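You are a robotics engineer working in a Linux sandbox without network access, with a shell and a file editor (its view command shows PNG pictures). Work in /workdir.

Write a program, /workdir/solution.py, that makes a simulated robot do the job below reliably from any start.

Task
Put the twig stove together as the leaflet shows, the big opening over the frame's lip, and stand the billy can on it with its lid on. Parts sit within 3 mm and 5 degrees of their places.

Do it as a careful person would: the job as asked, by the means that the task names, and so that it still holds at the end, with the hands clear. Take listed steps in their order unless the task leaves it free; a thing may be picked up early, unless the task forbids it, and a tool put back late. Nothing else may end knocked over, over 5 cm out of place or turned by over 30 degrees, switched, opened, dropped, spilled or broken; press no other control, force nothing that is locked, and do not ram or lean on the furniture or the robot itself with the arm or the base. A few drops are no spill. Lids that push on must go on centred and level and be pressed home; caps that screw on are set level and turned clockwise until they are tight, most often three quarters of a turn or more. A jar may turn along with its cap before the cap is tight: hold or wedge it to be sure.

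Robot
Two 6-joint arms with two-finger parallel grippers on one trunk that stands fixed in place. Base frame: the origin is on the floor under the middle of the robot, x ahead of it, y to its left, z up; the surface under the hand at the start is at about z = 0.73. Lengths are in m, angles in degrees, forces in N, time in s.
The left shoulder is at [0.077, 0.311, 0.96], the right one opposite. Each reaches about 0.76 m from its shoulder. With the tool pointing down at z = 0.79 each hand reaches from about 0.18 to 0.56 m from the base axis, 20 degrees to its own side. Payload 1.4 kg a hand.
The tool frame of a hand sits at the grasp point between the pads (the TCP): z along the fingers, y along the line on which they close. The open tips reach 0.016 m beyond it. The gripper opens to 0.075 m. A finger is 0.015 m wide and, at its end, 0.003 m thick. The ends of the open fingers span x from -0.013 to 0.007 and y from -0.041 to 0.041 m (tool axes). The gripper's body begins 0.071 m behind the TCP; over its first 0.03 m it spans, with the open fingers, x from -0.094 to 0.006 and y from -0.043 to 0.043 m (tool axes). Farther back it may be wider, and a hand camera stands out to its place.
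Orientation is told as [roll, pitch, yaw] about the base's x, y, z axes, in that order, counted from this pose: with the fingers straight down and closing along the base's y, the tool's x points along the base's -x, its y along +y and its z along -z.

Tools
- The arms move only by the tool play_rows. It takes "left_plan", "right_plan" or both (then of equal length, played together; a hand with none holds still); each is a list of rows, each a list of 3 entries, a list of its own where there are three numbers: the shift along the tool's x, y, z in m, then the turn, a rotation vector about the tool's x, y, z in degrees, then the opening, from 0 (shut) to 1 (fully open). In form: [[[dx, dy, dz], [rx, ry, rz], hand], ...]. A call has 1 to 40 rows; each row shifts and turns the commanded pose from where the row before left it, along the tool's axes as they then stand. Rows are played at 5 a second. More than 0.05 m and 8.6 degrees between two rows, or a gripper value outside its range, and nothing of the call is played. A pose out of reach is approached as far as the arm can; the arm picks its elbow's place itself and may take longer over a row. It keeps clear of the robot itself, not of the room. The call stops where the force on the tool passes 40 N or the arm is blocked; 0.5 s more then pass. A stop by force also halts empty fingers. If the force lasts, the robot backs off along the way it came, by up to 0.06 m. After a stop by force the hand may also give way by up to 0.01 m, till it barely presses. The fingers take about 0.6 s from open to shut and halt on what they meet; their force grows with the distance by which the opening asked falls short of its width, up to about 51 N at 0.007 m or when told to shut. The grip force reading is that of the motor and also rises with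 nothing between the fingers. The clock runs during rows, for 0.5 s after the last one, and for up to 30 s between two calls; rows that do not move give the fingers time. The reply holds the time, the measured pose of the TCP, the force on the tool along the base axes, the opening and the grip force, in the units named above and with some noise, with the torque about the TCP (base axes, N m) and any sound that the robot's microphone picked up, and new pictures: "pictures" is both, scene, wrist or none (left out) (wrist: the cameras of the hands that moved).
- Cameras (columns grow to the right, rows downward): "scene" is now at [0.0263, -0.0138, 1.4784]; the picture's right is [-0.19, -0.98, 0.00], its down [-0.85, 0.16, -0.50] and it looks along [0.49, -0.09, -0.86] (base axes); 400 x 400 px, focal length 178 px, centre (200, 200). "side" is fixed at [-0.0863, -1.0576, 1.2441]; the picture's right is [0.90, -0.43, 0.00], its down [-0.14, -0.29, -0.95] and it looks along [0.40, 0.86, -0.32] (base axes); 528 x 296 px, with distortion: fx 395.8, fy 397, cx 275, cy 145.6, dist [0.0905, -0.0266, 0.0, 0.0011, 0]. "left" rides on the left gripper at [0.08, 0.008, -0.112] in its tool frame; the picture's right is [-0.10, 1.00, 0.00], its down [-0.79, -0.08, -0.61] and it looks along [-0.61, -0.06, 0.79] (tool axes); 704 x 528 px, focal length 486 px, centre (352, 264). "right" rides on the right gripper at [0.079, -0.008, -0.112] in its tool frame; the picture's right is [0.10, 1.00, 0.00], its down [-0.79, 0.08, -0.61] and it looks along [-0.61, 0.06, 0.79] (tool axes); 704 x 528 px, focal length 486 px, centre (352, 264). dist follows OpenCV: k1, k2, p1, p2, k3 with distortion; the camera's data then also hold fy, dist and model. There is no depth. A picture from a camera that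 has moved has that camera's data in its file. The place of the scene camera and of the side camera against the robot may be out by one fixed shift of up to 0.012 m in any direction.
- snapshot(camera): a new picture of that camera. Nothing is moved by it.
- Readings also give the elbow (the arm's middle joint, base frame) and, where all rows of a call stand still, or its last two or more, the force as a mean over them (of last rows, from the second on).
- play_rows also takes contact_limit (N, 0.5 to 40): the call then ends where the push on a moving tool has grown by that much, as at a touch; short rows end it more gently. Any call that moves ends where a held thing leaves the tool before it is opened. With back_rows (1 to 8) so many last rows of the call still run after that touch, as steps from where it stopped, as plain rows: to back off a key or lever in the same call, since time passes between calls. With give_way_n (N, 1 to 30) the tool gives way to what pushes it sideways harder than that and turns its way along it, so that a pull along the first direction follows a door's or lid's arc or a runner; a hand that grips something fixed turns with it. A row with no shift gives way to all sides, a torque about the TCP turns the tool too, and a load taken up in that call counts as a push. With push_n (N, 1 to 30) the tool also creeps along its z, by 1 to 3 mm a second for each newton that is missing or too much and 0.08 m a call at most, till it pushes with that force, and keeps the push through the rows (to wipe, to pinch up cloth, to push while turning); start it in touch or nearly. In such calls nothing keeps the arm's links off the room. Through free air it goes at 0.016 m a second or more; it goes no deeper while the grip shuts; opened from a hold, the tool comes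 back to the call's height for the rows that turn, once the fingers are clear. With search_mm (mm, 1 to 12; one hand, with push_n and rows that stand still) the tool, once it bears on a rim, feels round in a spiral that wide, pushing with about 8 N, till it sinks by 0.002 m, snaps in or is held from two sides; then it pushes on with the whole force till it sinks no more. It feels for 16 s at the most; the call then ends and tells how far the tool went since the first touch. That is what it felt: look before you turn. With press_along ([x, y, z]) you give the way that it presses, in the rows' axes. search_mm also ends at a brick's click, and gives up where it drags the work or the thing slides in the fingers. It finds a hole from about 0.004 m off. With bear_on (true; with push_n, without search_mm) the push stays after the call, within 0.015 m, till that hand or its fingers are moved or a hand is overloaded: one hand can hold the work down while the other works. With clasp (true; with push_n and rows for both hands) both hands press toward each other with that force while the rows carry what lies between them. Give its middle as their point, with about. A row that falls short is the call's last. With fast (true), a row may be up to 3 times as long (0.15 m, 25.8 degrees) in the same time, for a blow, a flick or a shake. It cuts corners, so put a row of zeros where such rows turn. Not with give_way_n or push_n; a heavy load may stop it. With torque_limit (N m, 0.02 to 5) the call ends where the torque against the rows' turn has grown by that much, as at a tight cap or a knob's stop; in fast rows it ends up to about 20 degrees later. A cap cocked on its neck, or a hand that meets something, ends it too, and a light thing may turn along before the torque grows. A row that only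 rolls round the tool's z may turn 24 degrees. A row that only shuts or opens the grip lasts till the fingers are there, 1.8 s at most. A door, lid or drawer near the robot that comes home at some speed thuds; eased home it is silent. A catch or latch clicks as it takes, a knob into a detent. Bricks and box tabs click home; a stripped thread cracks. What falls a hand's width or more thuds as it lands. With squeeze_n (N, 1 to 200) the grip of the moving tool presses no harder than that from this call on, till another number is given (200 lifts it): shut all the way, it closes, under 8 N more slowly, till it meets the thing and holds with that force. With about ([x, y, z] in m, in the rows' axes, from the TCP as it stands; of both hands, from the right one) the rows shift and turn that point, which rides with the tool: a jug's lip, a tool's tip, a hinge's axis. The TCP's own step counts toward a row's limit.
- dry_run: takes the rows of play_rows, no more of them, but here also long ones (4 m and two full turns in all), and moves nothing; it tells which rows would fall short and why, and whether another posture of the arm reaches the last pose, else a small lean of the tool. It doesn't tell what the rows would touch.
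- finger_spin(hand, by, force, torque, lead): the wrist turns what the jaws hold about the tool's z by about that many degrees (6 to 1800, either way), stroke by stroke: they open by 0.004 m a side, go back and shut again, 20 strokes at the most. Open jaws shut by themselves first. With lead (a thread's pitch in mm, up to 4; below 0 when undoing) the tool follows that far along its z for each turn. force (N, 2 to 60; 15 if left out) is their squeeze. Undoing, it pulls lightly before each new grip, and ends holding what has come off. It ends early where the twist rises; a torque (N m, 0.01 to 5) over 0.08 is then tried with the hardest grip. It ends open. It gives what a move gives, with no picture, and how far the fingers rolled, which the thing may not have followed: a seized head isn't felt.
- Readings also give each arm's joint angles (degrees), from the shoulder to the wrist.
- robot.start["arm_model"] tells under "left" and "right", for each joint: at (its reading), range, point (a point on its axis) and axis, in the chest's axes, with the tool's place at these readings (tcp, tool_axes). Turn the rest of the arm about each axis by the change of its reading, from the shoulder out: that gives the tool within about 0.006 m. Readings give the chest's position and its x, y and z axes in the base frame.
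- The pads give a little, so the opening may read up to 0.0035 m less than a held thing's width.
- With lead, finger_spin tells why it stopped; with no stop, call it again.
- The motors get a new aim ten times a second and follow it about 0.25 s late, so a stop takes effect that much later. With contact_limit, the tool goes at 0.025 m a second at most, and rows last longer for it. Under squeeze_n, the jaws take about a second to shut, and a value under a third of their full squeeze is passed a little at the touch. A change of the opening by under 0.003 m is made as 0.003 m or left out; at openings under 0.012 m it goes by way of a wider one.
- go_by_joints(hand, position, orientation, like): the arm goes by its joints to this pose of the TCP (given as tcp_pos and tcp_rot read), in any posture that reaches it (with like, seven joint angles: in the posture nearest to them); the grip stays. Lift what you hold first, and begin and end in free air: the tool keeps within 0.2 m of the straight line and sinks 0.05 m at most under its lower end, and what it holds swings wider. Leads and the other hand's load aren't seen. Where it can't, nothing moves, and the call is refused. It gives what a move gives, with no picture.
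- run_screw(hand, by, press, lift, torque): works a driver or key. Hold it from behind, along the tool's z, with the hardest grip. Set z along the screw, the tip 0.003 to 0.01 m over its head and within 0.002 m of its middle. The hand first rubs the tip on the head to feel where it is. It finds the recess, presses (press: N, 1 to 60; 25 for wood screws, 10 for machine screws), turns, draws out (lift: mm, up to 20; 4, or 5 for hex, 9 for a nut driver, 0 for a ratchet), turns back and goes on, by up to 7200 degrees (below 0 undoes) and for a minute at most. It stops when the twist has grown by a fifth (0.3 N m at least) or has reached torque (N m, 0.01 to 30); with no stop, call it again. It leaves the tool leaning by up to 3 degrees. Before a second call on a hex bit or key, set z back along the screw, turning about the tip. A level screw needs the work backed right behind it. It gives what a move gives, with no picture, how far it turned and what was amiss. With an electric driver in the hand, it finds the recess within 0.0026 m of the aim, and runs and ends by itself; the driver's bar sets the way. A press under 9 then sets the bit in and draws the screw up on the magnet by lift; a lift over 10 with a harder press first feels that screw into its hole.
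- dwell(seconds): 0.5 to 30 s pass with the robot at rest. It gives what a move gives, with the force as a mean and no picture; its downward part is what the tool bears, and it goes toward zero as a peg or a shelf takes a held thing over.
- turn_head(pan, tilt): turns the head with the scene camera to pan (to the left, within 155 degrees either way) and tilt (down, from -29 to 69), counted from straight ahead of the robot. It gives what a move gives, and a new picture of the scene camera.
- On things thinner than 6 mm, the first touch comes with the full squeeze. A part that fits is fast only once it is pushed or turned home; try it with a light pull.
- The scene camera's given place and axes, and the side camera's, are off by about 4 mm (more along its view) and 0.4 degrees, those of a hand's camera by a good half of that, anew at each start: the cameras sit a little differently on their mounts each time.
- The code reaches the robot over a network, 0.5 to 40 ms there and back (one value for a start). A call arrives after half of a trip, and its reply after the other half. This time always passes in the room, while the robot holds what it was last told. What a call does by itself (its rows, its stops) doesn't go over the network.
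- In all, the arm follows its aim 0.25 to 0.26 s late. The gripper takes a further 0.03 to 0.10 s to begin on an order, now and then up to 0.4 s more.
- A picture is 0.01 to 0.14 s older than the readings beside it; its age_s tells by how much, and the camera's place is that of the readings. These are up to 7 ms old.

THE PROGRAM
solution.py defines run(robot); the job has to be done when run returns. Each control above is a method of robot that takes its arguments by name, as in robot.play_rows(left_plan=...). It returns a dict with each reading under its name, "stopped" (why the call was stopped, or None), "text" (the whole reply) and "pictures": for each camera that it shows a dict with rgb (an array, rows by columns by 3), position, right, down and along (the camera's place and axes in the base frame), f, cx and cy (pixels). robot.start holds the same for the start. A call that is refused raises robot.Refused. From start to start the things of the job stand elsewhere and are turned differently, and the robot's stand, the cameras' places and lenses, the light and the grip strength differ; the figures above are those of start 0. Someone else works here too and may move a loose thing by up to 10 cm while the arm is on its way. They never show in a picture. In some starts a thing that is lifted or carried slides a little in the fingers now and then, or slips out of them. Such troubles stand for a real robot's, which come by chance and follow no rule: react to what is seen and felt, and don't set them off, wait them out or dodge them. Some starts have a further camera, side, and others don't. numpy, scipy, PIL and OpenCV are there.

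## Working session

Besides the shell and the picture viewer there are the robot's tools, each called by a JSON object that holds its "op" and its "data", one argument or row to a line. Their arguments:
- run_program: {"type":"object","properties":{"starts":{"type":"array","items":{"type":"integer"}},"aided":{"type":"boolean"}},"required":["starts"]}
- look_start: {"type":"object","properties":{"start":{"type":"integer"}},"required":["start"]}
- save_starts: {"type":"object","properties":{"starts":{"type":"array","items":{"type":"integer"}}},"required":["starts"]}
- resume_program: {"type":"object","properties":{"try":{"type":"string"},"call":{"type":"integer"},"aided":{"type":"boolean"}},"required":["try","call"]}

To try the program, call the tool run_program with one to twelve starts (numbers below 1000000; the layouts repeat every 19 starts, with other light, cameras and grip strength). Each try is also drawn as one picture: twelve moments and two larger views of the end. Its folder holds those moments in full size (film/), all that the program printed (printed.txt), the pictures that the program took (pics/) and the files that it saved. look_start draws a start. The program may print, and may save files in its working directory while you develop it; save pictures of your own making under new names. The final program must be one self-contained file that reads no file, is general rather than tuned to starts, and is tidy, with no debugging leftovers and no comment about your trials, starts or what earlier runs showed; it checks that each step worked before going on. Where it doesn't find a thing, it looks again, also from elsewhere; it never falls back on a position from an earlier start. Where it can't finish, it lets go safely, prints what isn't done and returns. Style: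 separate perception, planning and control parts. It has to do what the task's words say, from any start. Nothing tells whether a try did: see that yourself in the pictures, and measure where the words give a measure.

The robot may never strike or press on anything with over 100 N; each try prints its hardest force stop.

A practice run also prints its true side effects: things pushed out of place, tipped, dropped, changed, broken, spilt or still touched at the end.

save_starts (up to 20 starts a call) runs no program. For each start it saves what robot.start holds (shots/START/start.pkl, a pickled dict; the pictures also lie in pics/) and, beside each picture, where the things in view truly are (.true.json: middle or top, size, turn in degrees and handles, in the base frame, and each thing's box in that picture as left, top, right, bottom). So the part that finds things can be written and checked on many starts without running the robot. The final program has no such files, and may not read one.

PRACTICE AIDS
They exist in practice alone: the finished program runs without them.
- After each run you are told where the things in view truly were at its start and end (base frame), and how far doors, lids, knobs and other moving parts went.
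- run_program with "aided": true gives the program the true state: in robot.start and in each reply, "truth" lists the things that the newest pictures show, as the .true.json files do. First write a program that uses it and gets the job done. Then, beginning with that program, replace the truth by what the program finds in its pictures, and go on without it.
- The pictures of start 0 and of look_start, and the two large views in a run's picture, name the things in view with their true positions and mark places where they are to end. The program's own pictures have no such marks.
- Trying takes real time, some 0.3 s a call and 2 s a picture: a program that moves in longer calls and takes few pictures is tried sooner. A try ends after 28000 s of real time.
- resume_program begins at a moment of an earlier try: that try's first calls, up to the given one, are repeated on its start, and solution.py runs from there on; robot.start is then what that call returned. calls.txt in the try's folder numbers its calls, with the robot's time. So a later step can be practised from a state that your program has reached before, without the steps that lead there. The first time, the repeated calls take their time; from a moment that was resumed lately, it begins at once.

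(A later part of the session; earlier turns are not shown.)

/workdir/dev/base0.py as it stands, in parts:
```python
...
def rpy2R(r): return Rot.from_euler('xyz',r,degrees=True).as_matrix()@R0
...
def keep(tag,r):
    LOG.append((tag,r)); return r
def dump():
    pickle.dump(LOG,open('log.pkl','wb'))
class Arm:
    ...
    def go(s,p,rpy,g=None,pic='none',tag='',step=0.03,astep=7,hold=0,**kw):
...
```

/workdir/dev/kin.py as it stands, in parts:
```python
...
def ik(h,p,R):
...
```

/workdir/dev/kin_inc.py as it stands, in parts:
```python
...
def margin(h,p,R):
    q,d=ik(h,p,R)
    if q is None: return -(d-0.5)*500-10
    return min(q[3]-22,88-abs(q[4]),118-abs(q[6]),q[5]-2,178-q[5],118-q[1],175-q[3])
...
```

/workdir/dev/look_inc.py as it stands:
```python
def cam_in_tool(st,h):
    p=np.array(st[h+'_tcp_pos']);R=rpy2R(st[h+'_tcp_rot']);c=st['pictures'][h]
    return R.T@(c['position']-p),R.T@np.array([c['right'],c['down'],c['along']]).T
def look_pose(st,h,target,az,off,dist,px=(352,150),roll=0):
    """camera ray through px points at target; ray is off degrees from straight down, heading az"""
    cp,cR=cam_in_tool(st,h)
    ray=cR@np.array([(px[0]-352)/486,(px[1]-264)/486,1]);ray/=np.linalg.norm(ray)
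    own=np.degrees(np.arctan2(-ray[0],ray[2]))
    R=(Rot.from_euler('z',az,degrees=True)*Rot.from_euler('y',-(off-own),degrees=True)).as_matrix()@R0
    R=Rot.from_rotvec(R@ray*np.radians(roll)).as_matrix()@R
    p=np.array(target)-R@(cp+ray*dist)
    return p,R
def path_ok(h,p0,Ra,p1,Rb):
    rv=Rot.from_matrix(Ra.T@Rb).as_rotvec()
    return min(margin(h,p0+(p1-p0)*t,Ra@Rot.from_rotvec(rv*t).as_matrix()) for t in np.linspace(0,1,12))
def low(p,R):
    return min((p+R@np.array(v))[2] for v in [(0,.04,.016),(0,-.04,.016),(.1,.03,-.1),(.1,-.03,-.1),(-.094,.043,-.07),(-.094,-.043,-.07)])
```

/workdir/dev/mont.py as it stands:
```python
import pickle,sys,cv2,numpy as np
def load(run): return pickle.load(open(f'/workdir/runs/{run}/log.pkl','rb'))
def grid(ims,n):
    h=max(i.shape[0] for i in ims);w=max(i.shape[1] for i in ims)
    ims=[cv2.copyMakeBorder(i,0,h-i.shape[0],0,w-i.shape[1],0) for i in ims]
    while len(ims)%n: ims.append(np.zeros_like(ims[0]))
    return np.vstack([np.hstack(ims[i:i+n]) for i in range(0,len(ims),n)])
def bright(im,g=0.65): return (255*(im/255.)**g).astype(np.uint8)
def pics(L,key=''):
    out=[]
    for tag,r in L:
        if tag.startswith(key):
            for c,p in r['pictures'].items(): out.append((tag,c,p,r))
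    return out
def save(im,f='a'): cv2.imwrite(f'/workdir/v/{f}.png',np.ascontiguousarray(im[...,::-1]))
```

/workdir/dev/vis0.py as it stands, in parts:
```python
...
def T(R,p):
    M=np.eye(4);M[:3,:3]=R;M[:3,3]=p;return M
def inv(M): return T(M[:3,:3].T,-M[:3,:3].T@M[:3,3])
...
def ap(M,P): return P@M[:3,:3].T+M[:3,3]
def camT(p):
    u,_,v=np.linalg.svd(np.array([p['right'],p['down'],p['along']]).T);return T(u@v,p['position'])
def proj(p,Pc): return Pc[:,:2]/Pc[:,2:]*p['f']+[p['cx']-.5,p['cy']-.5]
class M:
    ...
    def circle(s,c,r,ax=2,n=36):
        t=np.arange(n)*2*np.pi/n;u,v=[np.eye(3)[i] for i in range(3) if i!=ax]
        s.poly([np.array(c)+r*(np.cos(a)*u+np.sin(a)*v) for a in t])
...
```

View /workdir/v/a.png

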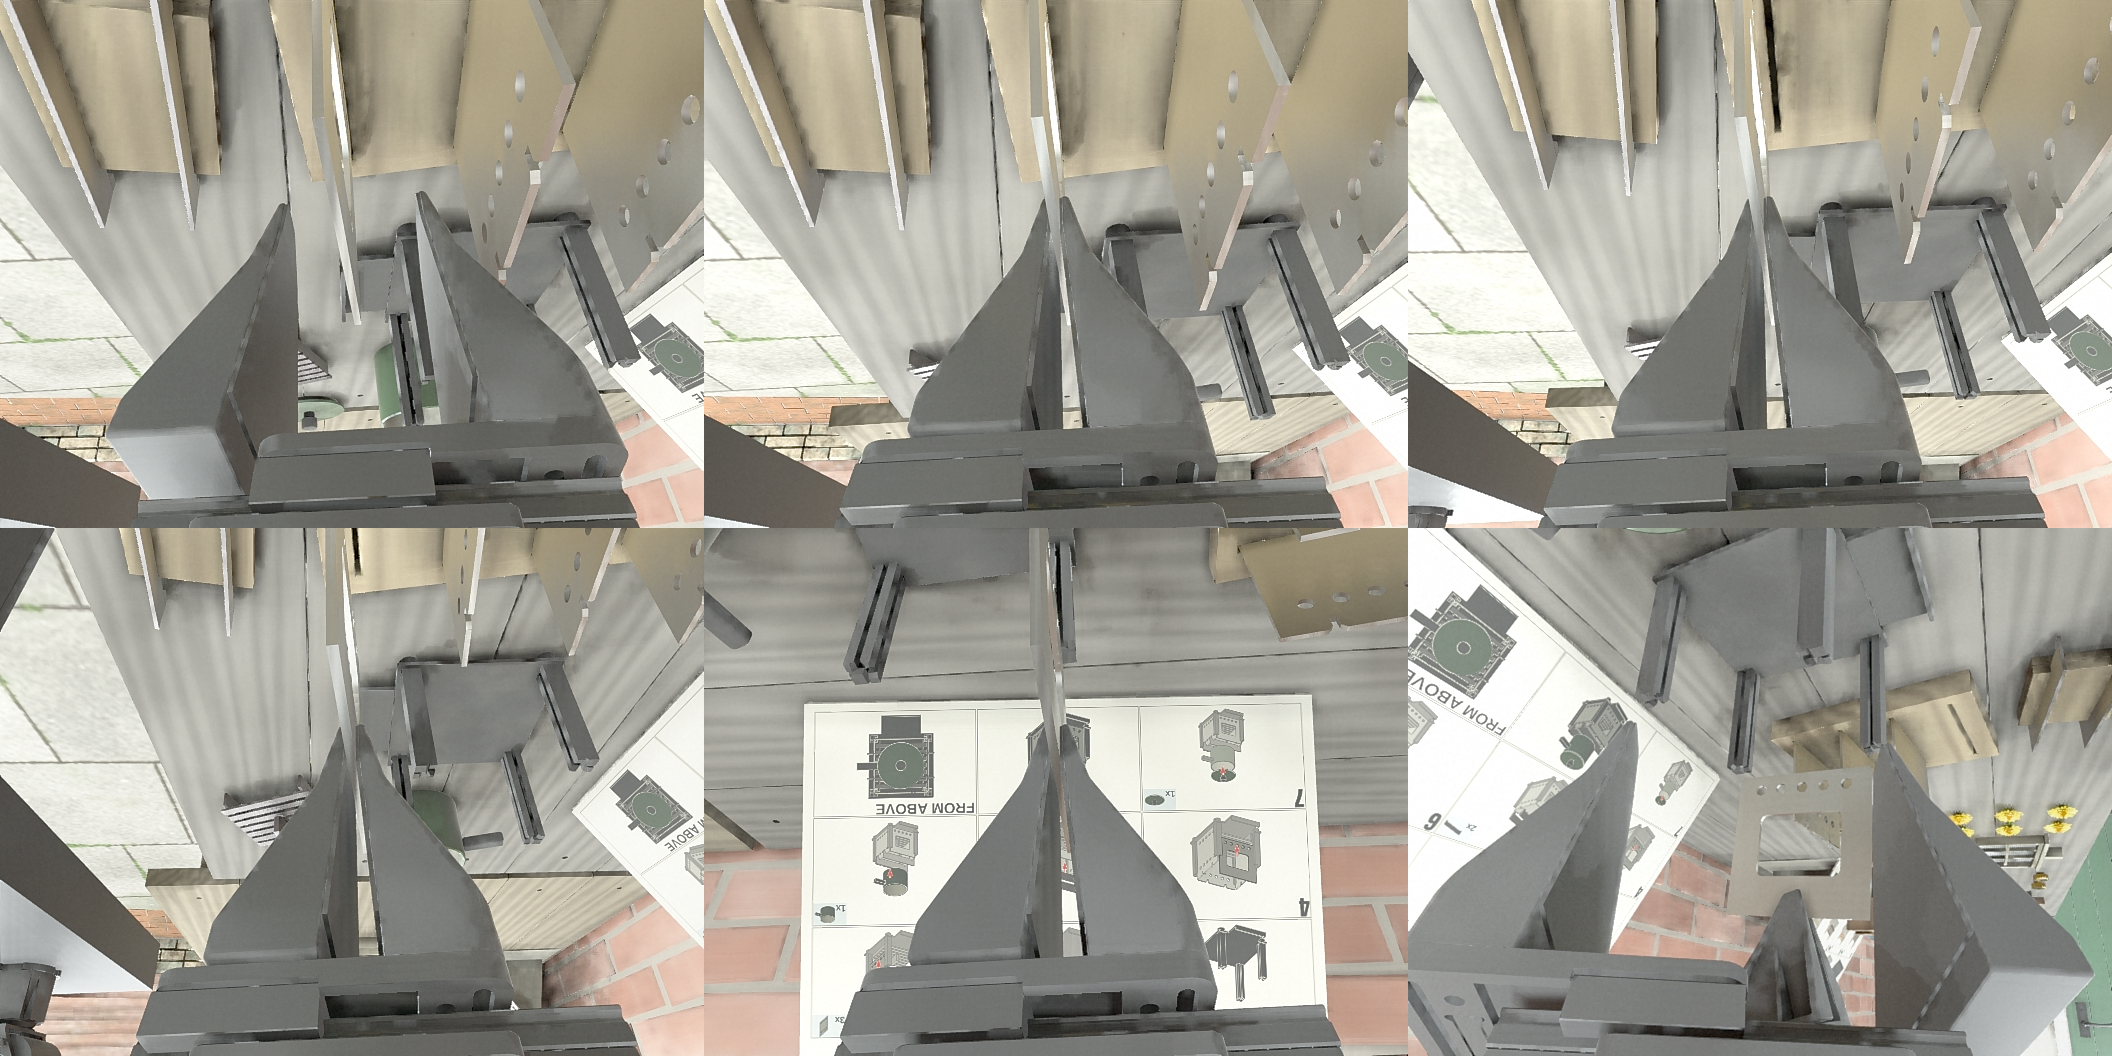

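View /workdir/v/b.png

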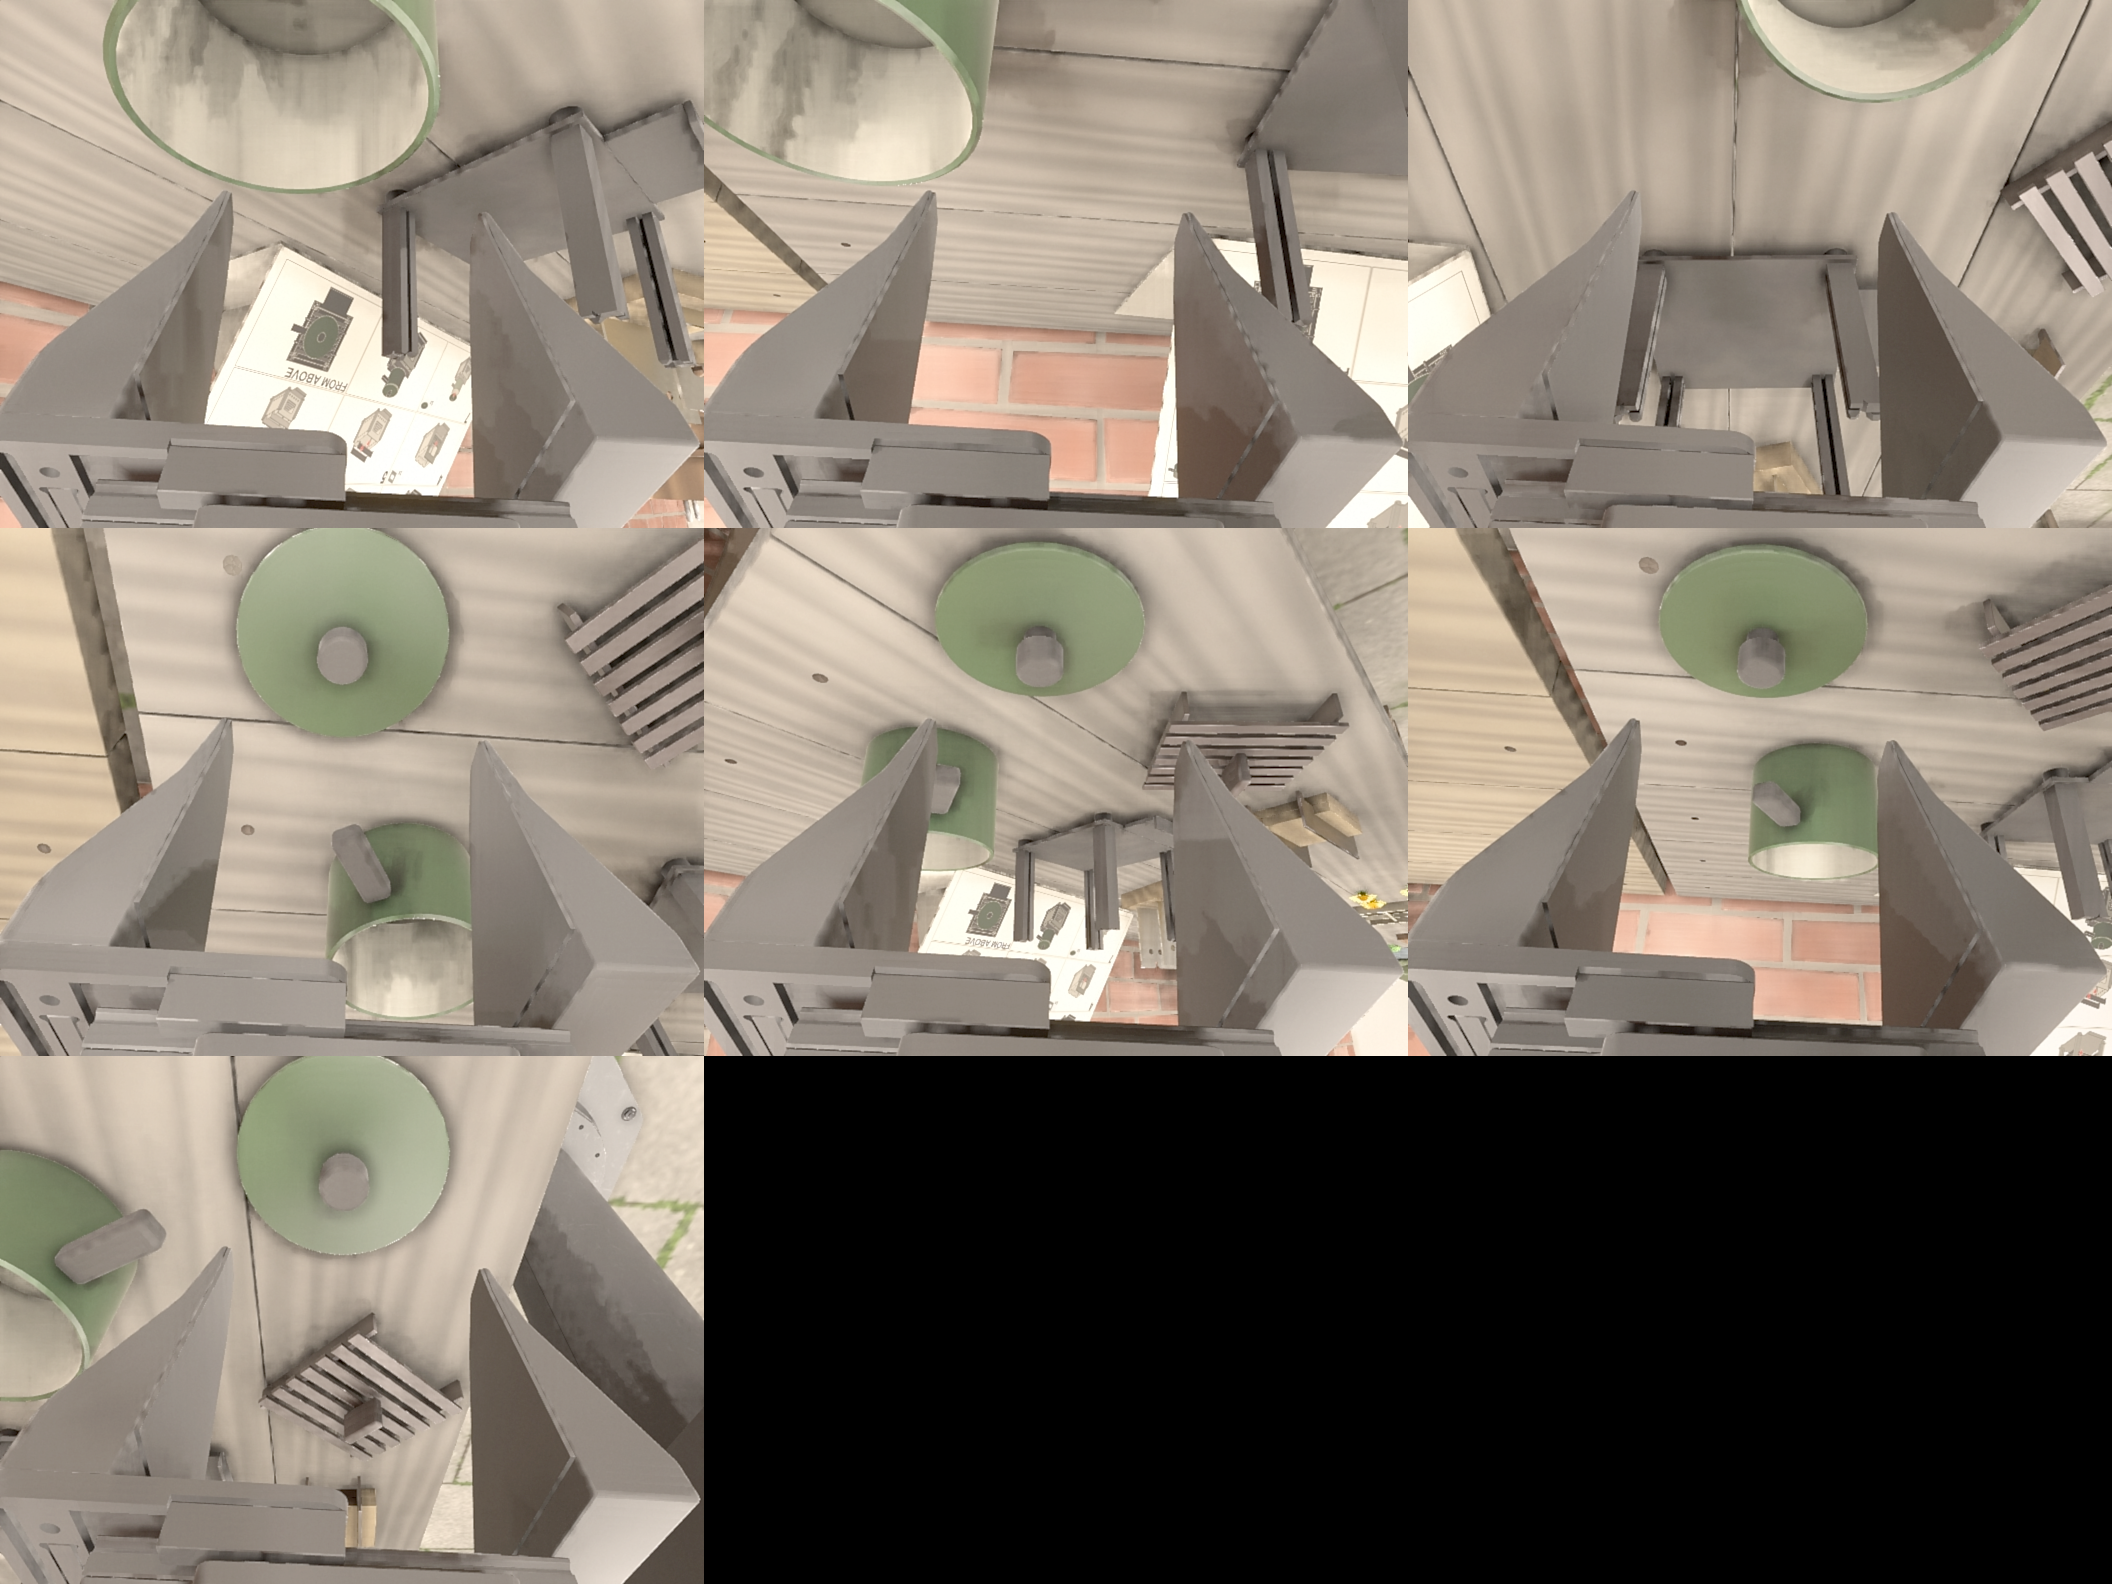

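```bash
cd /workdir/dev; python3 -c "
from mont import *
from vis0 import *
from base0 import rpy2R
L=load('008_start9');P=pics(L,'hand');print([(t,c) for t,c,p,r in P])
ims=[]
rs=[r for t,r in L]
for t,c,p,r in P:
    k=rs.index(r) if False else [i for i,x in enumerate(rs) if x is r][0]
    while 'left_tcp_pos' not in rs[k]: k-=1
    Tl=T(rpy2R(rs[k]['left_tcp_rot']),rs[k]['left_tcp_pos'])
    im=bright(p['rgb']).copy()
    X=inv(camT(p))@Tl
    for x in(-.094,-.044,0,.08):
      for z in(0,-.071,-.101,-.166,-.24):
        u=proj(p,ap(X,np.array([[x,0,z]])))[0];cv2.circle(im,(int(u[0]),int(u[1])),3,(255,0,0),-1)
    ims.append(im[::-1,::-1])
save(grid(ims,2))
print(L[0][1].keys());print(L[0][1]['text']);print({k:v for k,v in P[0][2].items() if k!='rgb'})
"; cat e4.py e5.py | head -80
```

```text
[('hand', 'right'), ('hand', 'right'), ('hand', 'right'), ('hand', 'right')]
dict_keys(['stopped', 'text', 't', 'left_tcp_pos', 'left_tcp_rot', 'left_contact_force', 'left_moment', 'left_grip_width', 'left_grip_force', 'left_joint angles', 'left_elbow', 'right_tcp_pos', 'right_tcp_rot', 'right_contact_force', 'right_moment', 'right_grip_width', 'right_grip_force', 'right_joint angles', 'right_elbow', "right joints allow a turn about the tool's z of", 'chest position', 'chest axes', 'head pan, tilt', 'truth', 'pictures', 'cmd'])
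t: 2.4
left_tcp_pos: [0.2394, 0.489, 1.0246]
left_tcp_rot: [0.7, 0.0, 0.1]
left_contact_force: [-0.1, -0.5, 1.0]
left_moment: [-0.01, 0.0, -0.02]
left_grip_width: 0.075
left_grip_force: 0.0
left_joint angles: [-39.9, 4.8, 0.0, 89.4, 85.3, 90.5, -39.8]
left_elbow: [0.092, 0.327, 1.2229]
right_tcp_pos: [0.2996, -0.3506, 0.9531]
right_tcp_rot: [-0.4, -0.7, -0.3]
right_contact_force: [-1.4, 0.1, 0.5]
right_moment: [-0.02, -0.01, -0.01]
right_grip_width: 0.075
right_grip_force: 0.1
right_joint angles: [-10.0, 3.1, 0.0, 107.4, 68.7, 90.2, -9.8]
right_elbow: [0.0941, -0.306, 1.224]
right joints allow a turn about the tool's z of: [130.0, -110.0]
chest position: [-0.0002, 0.0001, 0.96]
chest axes: [[1.0, 0.0, 0.0], [0.0, 1.0, 0.0], [0.0, 0.0, 1.0]]
head pan, tilt: [-9.0, 60.6]
{'position': array([ 0.3152, -0.2396,  1.06  ]), 'right': array([-0.9905,  0.1232, -0.0621]), 'down': array([-0.0526,  0.08  ,  0.9954]), 'along': array([ 0.1276,  0.9891, -0.0727]), 'f': 486.1, 'cx': 352.0, 'cy': 264.0, 'age_s': 0.081}
def run(robot):
    st=robot.start
    A={h:Arm(robot,h) for h in('left','right')}
    a=A['left']
    try:
        A['right'].go([0.30,-0.35,0.95],[0,0,0])
        a.go([0.40,0.25,0.97],[0,-15,0])
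        p=np.array([0.46,0.0,0.90]);r=[0,-15,-10]
        a.go(p,r,pic='wrist',tag='s',hold=1)
        for g in(0.6,0.3,0.1,0.0): a.go(p,r,g=g,pic='wrist',tag='g',hold=3)
        for ax in range(3):
            e=np.eye(3)[ax]*1e-3
            for k in(2,4,6,8,10,12,10,8,6,4,2,0,-2,-4):
                a.go(p+e*k,r,pic='wrist',tag=f'ax{ax} {k}')
            a.go(p,r,tag='back')
        keep('dwell',robot.dwell(seconds=5))
        rng=np.random.default_rng(0)
        for k in range(80):
            s=rng.choice([.3,1,2])
            a.go(p+rng.normal(size=3)*.004*s,np.array(r)+rng.normal(size=3)*s*.7,tag='rnd')
    finally: dump()
def run(robot):
    st=robot.start
    A={h:Arm(robot,h) for h in('left','right')}
    a=A['left'];I=[0,1,3,4,5,6]
    try:
        A['right'].go([0.30,-0.35,0.95],[0,0,0])
        a.go([0.40,0.25,0.97],[0,-15,0])
        a.go([0.44,0.03,0.90],[0,-20,-20],hold=5)
        q0=ik('left',a.p,a.R)[0][I];print(q0)
        for j in range(6):
            st=0.4 if j in(1,2) else 0.2
            for k in [1,2,3,4,5,6,7,6,5,4,3,2,1,0,-1,-2,0]:
                q=q0.copy();q[j]+=k*st
                p,R,_=fk('left',q);r=a.go(p,R,tag=f'j{j} {k}',hold=1)
                if j<4: print(j,round(k*st,1),np.round(np.array(r['left_joint angles'])[I]-q0,1))
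    finally: dump()
```

View /workdir/v/a.png

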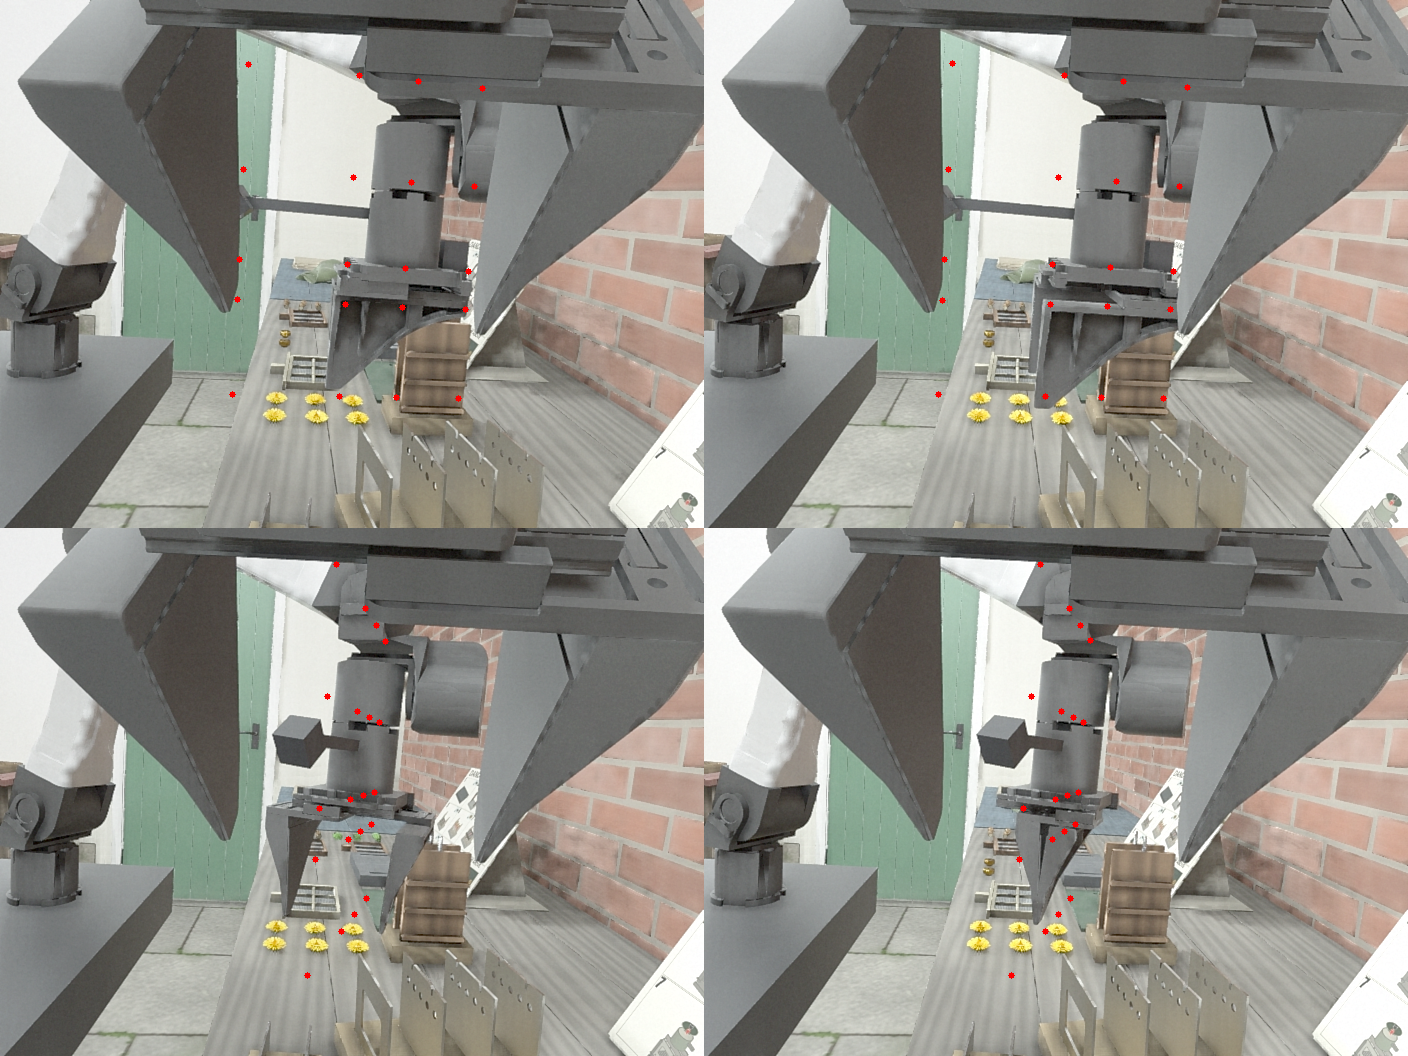

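```bash
cd /workdir/dev; ls ../runs/*/log.pkl; python3 -c "
from mont import *
from kin import *
from base0 import rpy2R
I=[0,1,3,4,5,6]
for run in ['007_start14']:
  L=load(run)
  for t,r in L:
    if 'cmd' not in r or r['cmd'][0]!='left': continue
    h,p,R=r['cmd'];qc=ik(h,p,R)[0][I];q=ik(h,np.array(r['left_tcp_pos']),rpy2R(r['left_tcp_rot']))[0][I]
    if t.startswith('j0 1'): q0=qc.copy();q0[0]-=.2
    if t.startswith('j'): print(t.ljust(6),np.round(qc-q0,2)[int(t[1])],np.round(q-q0,2),np.round(np.array(r['left_joint angles'])[I]-q,1))
" | cut -c1-130
```

```text
../runs/003_start0/log.pkl
../runs/004_start14/log.pkl
../runs/005_start14/log.pkl
../runs/006_start14/log.pkl
../runs/007_start14/log.pkl
../runs/008_start9/log.pkl
j0 1   0.2 [ 0.02 -0.56  0.4   0.04 -0.06  0.01] [-0.  0.  0. -0. -0. -0.]
j0 2   0.4 [ 0.12 -0.55  0.29  0.01 -0.17 -0.1 ] [ 0.1  0.   0.   0.   0.1 -0. ]
j0 3   0.6 [ 0.38 -0.54  0.3  -0.   -0.15 -0.05] [ 0.  -0.  -0.1  0.   0.1 -0.1]
j0 4   0.8 [ 0.48 -0.58  0.28 -0.05 -0.12 -0.05] [ 0.   0.  -0.1  0.1  0.   0. ]
j0 5   1.0 [ 0.69 -0.44  0.08 -0.1  -0.19 -0.05] [-0.  -0.1  0.1 -0.1  0.1  0. ]
j0 6   1.2 [ 0.85 -0.43  0.06 -0.09 -0.17 -0.  ] [ 0.  -0.1  0.2 -0.1  0.1 -0. ]
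j0 7   1.4 [ 1.07 -0.09 -0.5   0.44 -0.18 -0.04] [ 0.  -0.1  0.  -0.   0.1  0. ]
j0 6   1.2 [ 1.03 -0.16 -0.43  0.15 -0.08 -0.01] [-0.   0.   0.1 -0.  -0.1  0. ]
j0 5   1.0 [ 0.94 -0.05 -0.58  0.29 -0.1   0.01] [-0.1 -0.1  0.2 -0.2 -0.1 -0. ]
j0 4   0.8 [ 0.85 -0.21 -0.34  0.11 -0.11 -0.09] [-0.1  0.1 -0.   0.  -0.1 -0. ]
j0 3   0.6 [ 0.72 -0.23 -0.23  0.04  0.01 -0.02] [-0.   0.1 -0.1  0.1 -0.1  0. ]
j0 2   0.4 [ 0.51 -0.2  -0.29  0.07 -0.02 -0.12] [-0.   0.1 -0.1  0.   0.   0. ]
j0 1   0.2 [ 0.31 -0.1  -0.43  0.22  0.02  0.08] [-0.  -0.1  0.1 -0.1 -0.  -0.1]
j0 0   -0.0 [-0.01 -0.08 -0.44  0.2  -0.02 -0.04] [-0.  -0.1  0.1 -0.1 -0.1  0. ]
j0 -1  -0.2 [-0.16 -0.08 -0.48  0.23 -0.07 -0.18] [ 0.  -0.1  0.1 -0.1 -0.   0.1]
j0 -2  -0.4 [-0.21 -0.21  0.17 -0.49 -0.03  0.04] [-0.   0.1 -0.   0.1  0.   0.1]
j0 0   -0.0 [ 0.07 -0.09 -0.23 -0.09  0.03  0.02] [ 0.  -0.1  0.1 -0.1 -0.  -0. ]
j1 1   0.4 [ 0.01 -0.1  -0.01 -0.11 -0.04 -0.01] [-0.   0.  -0.1  0.   0.1  0. ]
j1 2   0.8 [-0.   -0.08 -0.03 -0.12 -0.05 -0.02] [-0.   0.   0.1  0.   0.1  0. ]
j1 3   1.2 [-0.07  0.2   0.12 -0.22 -0.02  0.04] [-0.1  0.  -0.1  0.  -0.1 -0. ]
j1 4   1.6 [-0.08  0.99 -0.01 -0.06 -0.06  0.01] [ 0.1 -0.   0.  -0.  -0.  -0. ]
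j1 5   2.0 [-0.04  1.4   0.02  0.03 -0.02 -0.  ] [ 0.   0.  -0.1  0.1 -0.1  0. ]
j1 6   2.4 [ 0.01  1.62  0.    0.05  0.01 -0.03] [-0.   0.  -0.1  0.1  0.   0. ]
j1 7   2.8 [-0.05  1.98  0.18 -0.11 -0.11 -0.05] [ 0.   0.1 -0.1  0.   0.   0. ]
j1 6   2.4 [-0.06  2.02 -0.05 -0.2  -0.01  0.01] [ 0.   0.  -0.   0.  -0.1 -0. ]
j1 5   2.0 [-0.06  2.09 -0.17  0.26 -0.04 -0.05] [ 0. -0. -0. -0. -0.  0.]
j1 4   1.6 [ 0.01  2.04 -0.18  0.22  0.    0.  ] [-0.  0.  0. -0.  0. -0.]
j1 3   1.2 [-0.01  1.88  0.09 -0.2  -0.02 -0.04] [-0.  -0.  -0.1  0.   0.   0. ]
j1 2   0.8 [ 0.03  1.58  0.13 -0.13  0.04 -0.02] [-0.1  0.1 -0.1  0.1 -0.   0. ]
j1 1   0.4 [ 0.    1.64 -0.03  0.06  0.01 -0.04] [-0.   0.   0.1 -0.   0.   0. ]
j1 0   -0.0 [-0.19  0.57  0.25 -0.32 -0.06 -0.04] [ 0.1  0.1 -0.1  0.1  0.1  0. ]
j1 -1  -0.4 [-0.01  0.3   0.17 -0.16  0.01  0.02] [-0.   0.  -0.   0.1  0.  -0. ]
j1 -2  -0.8 [-0.    0.17  0.13 -0.08  0.04  0.02] [-0.  -0.  -0.1  0.1 -0.  -0. ]
j1 0   -0.0 [ 0.08  0.2   0.22 -0.36  0.22  0.08] [ 0.   0.   0.   0.1 -0.1 -0.1]
j2 1   0.4 [-0.15  0.23  0.47 -0.17  0.02 -0.09] [ 0.   0.  -0.  -0.   0.1  0.1]
j2 2   0.8 [ 0.06  0.15  0.72 -0.32  0.15  0.01] [ 0.   0.1 -0.1  0.  -0.  -0. ]
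j2 3   1.2 [-0.05  0.17  1.03 -0.25  0.04  0.04] [ 0.  -0.  -0.   0.1 -0.  -0. ]
j2 4   1.6 [-0.02  0.23  1.36 -0.23  0.01  0.01] [ 0.   0.   0.1 -0.1  0.  -0. ]
j2 5   2.0 [0.07 0.29 1.27 0.24 0.1  0.04] [ 0.  -0.   0.2 -0.1  0.  -0. ]
j2 6   2.4 [ 0.09  0.27  2.26 -0.23  0.04  0.  ] [-0.  -0.   0.1 -0.1 -0.  -0. ]
j2 7   2.8 [-0.06  0.2   2.5  -0.22 -0.02 -0.03] [ 0.   0.   0.  -0.1  0.   0. ]
j2 6   2.4 [-0.02  0.2   2.56 -0.06  0.03  0.03] [-0.  0. -0. -0. -0. -0.]
j2 5   2.0 [ 0.01  0.25  2.22  0.11 -0.06 -0.05] [ 0.1 -0.   0.   0.   0.1  0. ]
j2 4   1.6 [-0.02  0.23  2.02 -0.17 -0.01 -0.02] [-0.  -0.1  0.  -0.   0.   0. ]
j2 3   1.2 [-0.06  0.15  1.32 -0.01 -0.03 -0.02] [ 0.   0.  -0.1  0.   0.   0. ]
j2 2   0.8 [-0.05  0.17  1.17  0.01  0.   -0.02] [ 0.   0.1 -0.   0.   0.   0. ]
j2 1   0.4 [ 0.07  0.15  0.65 -0.14  0.12  0.03] [-0.1  0.  -0.   0.1 -0.  -0. ]
j2 0   0.0 [ 0.02  0.26 -0.31  0.28  0.05  0.04] [-0.  -0.   0.1 -0.1  0.1 -0. ]
j2 -1  -0.4 [-0.06  0.24 -0.33 -0.12 -0.03  0.02] [ 0.  -0.1  0.1 -0.1  0.  -0. ]
j2 -2  -0.8 [-0.02  0.24 -0.8   0.16  0.03  0.03] [ 0.  -0.1  0.  -0.  -0.  -0. ]
j2 0   0.0 [ 0.01  0.23  0.09 -0.22 -0.02  0.02] [ 0.1 -0.1  0.1 -0.1  0.   0.1]
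j3 1   0.2 [ 0.03  0.22  0.08 -0.2  -0.02  0.04] [ 0.1 -0.1  0.1 -0.1 -0.1  0.1]
j3 2   0.4 [-0.02  0.22  0.09 -0.21 -0.03 -0.01] [-0.  -0.1  0.1 -0.1 -0.1  0. ]
j3 3   0.6 [-0.02  0.13 -0.15  0.74  0.01  0.05] [-0.   0.  -0.1  0.1  0.  -0.1]
j3 4   0.8 [-0.01  0.15 -0.19  0.77  0.01  0.06] [-0.   0.  -0.1  0.   0.  -0.1]
j3 5   1.0 [-0.02  0.08  0.06  0.67 -0.05 -0.04] [-0.   0.1 -0.1  0.1  0.1  0. ]
j3 6   1.2 [-0.05  0.16 -0.07  0.84 -0.05  0.04] [ 0. -0.  0. -0. -0. -0.]
j3 7   1.4 [-0.06  0.22 -0.16  1.7  -0.01  0.  ] [ 0.  -0.1  0.1 -0.1 -0.1 -0. ]
j3 6   1.2 [ 0.07  0.12 -0.02  1.47  0.05  0.02] [-0.1  0.  -0.1  0.1 -0.  -0. ]
j3 5   1.0 [-0.1   0.16 -0.07  1.03 -0.12  0.01] [-0.  -0.   0.1 -0.   0.  -0. ]
j3 4   0.8 [-0.12  0.16 -0.07  1.01 -0.13 -0.01] [ 0. -0. -0.  0.  0.  0.]
j3 3   0.6 [-0.03  0.18 -0.11  0.97  0.02  0.07] [ 0.  -0.   0.  -0.1 -0.  -0.1]
j3 2   0.4 [-0.07  0.16 -0.13  0.57 -0.08 -0.01] [ 0.  -0.   0.1 -0.1  0.1  0. ]
j3 1   0.2 [-0.08  0.17 -0.1   0.53 -0.09 -0.02] [-0.  -0.   0.1 -0.   0.1  0. ]
j3 0   -0.0 [-0.09  0.13  0.16  0.03  0.02  0.04] [-0.  0. -0. -0. -0. -0.]
j3 -1  -0.2 [-0.06  0.14  0.14  0.04  0.03  0.07] [-0.1  0.  -0.  -0.  -0.  -0.1]
j3 -2  -0.4 [ 0.01  0.14  0.12 -0.16 -0.02  0.02] [-0.   0.   0.  -0.   0.   0.1]
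j3 0   -0.0 [-0.02  0.17  0.08 -0.02  0.07  0.1 ] [ 0.  -0.   0.  -0.1 -0.1 -0.1]
j4 1   0.2 [-0.06  0.16  0.09 -0.03  0.06  0.05] [-0.1 -0.   0.   0.  -0.  -0.1]
j4 2   0.4 [-0.05  0.1   0.19 -0.16  0.09  0.06] [ 0.   0.1 -0.1  0.1  0.  -0.1]
j4 3   0.6 [ 0.02  0.09  0.2  -0.16  0.49  0.04] [-0.   0.1 -0.1  0.1  0.  -0. ]
j4 4   0.8 [-0.01  0.19  0.02 -0.08  0.48  0.  ] [-0.  -0.   0.1  0.   0.  -0. ]
j4 5   1.0 [-0.05  0.17  0.06 -0.09  0.5   0.06] [ 0.  -0.   0.1  0.   0.  -0.1]
j4 6   1.2 [-0.03  0.18  0.06 -0.11  0.89 -0.01] [ 0. -0. -0.  0.  0.  0.]
j4 7   1.4 [-0.09  0.19  0.06 -0.12  0.87 -0.07] [-0.  -0.  -0.   0.   0.1  0.1]
j4 6   1.2 [-0.09  0.18  0.05 -0.1   0.87 -0.07] [-0.  -0.  -0.   0.   0.1  0.1]
j4 5   1.0 [-0.03  0.2   0.01 -0.08  0.88 -0.02] [ 0.  -0.1  0.  -0.   0.   0. ]
j4 4   0.8 [-0.03  0.17 -0.15  0.31  0.83  0.01] [ 0. -0. -0.  0. -0. -0.]
j4 3   0.6 [ 0.    0.21 -0.24  0.36  0.84  0.04] [-0.  -0.1  0.1 -0.  -0.  -0. ]
j4 2   0.4 [-0.05  0.16 -0.16  0.24  0.54 -0.03] [ 0. -0. -0. -0. -0.  0.]
j4 1   0.2 [-0.02  0.17 -0.17  0.25  0.55  0.  ] [ 0. -0. -0. -0. -0. -0.]
j4 0   -0.0 [ 0.    0.11 -0.06  0.16  0.36  0.02] [-0.   0.  -0.1  0.1  0.1 -0. ]
j4 -1  -0.2 [ 0.03  0.11 -0.07  0.13  0.28  0.05] [-0.1  0.  -0.1  0.1 -0.1 -0.1]
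j4 -2  -0.4 [-0.08  0.18 -0.16  0.23  0.15  0.04] [-0. -0. -0. -0. -0. -0.]
j4 0   -0.0 [-0.08  0.1  -0.01 -0.06  0.1   0.03] [-0.   0.  -0.1  0.1  0.  -0. ]
j5 1   0.2 [-0.08  0.1  -0.01 -0.06  0.1   0.03] [-0.   0.  -0.1  0.1  0.  -0. ]
j5 2   0.4 [-0.07  0.08  0.02 -0.08  0.11  0.03] [-0.1  0.1 -0.1  0.1  0.  -0. ]
j5 3   0.6 [ 0.    0.12 -0.04 -0.04  0.17  0.48] [-0.   0.  -0.   0.1 -0.   0. ]
j5 4   0.8 [ 0.    0.12 -0.04 -0.04  0.17  0.48] [-0.   0.  -0.   0.1 -0.   0. ]
j5 5   1.0 [ 0.    0.1   0.02 -0.09  0.11  0.85] [-0.   0.   0.   0.1  0.   0. ]
j5 6   1.2 [ 0.    0.1   0.02 -0.09  0.11  0.85] [-0.   0.   0.   0.1  0.   0. ]
j5 7   1.4 [-0.03  0.19 -0.12  0.06  0.1   1.21] [ 0.  -0.   0.1 -0.   0.  -0. ]
j5 6   1.2 [ 0.03  0.18 -0.08  0.15  0.16  1.18] [-0.  -0.   0.  -0.  -0.  -0.1]
j5 5   1.0 [ 0.04  0.2  -0.13  0.18  0.16  1.19] [-0.1 -0.   0.1 -0.1 -0.  -0.1]
j5 4   0.8 [-0.02  0.18 -0.11  0.17  0.14  0.85] [ 0.  -0.   0.  -0.1 -0.   0. ]
j5 3   0.6 [-0.02  0.18 -0.11  0.17  0.14  0.85] [ 0.  -0.   0.  -0.1 -0.   0. ]
j5 2   0.4 [-0.06  0.16 -0.13  0.22  0.12  0.53] [ 0.  -0.   0.1 -0.1 -0.  -0. ]
j5 1   0.2 [-0.07  0.18 -0.16  0.23  0.12  0.52] [ 0.1 -0.   0.1 -0.1 -0.  -0. ]
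j5 0   0.0 [-0.05  0.07  0.03  0.06  0.18  0.34] [ 0.   0.1 -0.1  0.1 -0.1 -0. ]
j5 -1  -0.2 [-0.08  0.06  0.03  0.04  0.08  0.03] [ 0.1  0.1 -0.1  0.1  0.   0.1]
j5 -2  -0.4 [-0.08  0.06  0.03  0.04  0.08  0.03] [ 0.1  0.1 -0.1  0.1  0.   0.1]
j5 0   0.0 [-0.08  0.06  0.03  0.04  0.08  0.03] [ 0.1  0.1 -0.1  0.1  0.   0.1]
```

```bash
cd /workdir/dev; cat > e7.py <<'EOF'
def run(robot):
    st=robot.start
    A={h:Arm(robot,h) for h in('left','right')}
    rng=np.random.default_rng(int(abs(st['left_tcp_pos'][0])*1e4+st['pictures']['scene']['f']*100))
    try:
        keep('start',st)
        A['left'].go([0.27,0.43,1.0],[0,0,0]);A['right'].go([0.27,-0.43,1.0],[0,0,0])
        r=keep('head',robot.turn_head(pan=0,tilt=58))
        TR={}
        for t in st['truth']+r.get('truth',[]): TR[t['name']]=t
        def mid(n):
            if n=='plate holder':
                t=TR['feed plate'];a=np.radians(t['yaw']);return np.array(t['centre'])+.078*np.array([-np.sin(a),np.cos(a),0])
            if n=='bar rest' and n not in TR: return np.array(TR['pot bar']['centre'])
            return np.array(TR[n]['centre'])
        for h,names in(('right',['billy lid','fire grate','billy can','stove frame','bar rest']),('left',['plate holder','bar rest','stove frame'])):
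            a=A[h];sy=.3 if h=='left' else -.3
            for n in names:
                c=mid(n);az0=np.degrees(np.arctan2(c[1]-sy,c[0]-.06));done=0
                for k in range(300):
                    d=rng.uniform(.22,.32) if n in('plate holder','stove frame') else rng.uniform(.19,.28)
                    p,R=look_pose(st,h,c+rng.normal(size=3)*[.008,.008,0],az0+rng.uniform(-50,50),rng.uniform(20,62),d,px=(352,rng.uniform(90,150)))
                    if margin(h,p,R)>8 and low(p,R)>.89 and p[0]>.2 and path_ok(h,a.p,a.R,p,R)>3 and abs(p[1])<.4:
                        a.go(p,R,pic='wrist',tag=n,hold=1);done+=1
                        if done==2: break
            a.go([0.27,sy*1.43,1.0],[0,0,0])
    finally: dump()
EOF
sed 's/^        print(tag,s.h.*$//' base0.py > /tmp/b0.py; cat /tmp/b0.py kin_inc.py look_inc.py e7.py > ../solution.py; python3 -m py_compile ../solution.py
```

```text
(no output)
```

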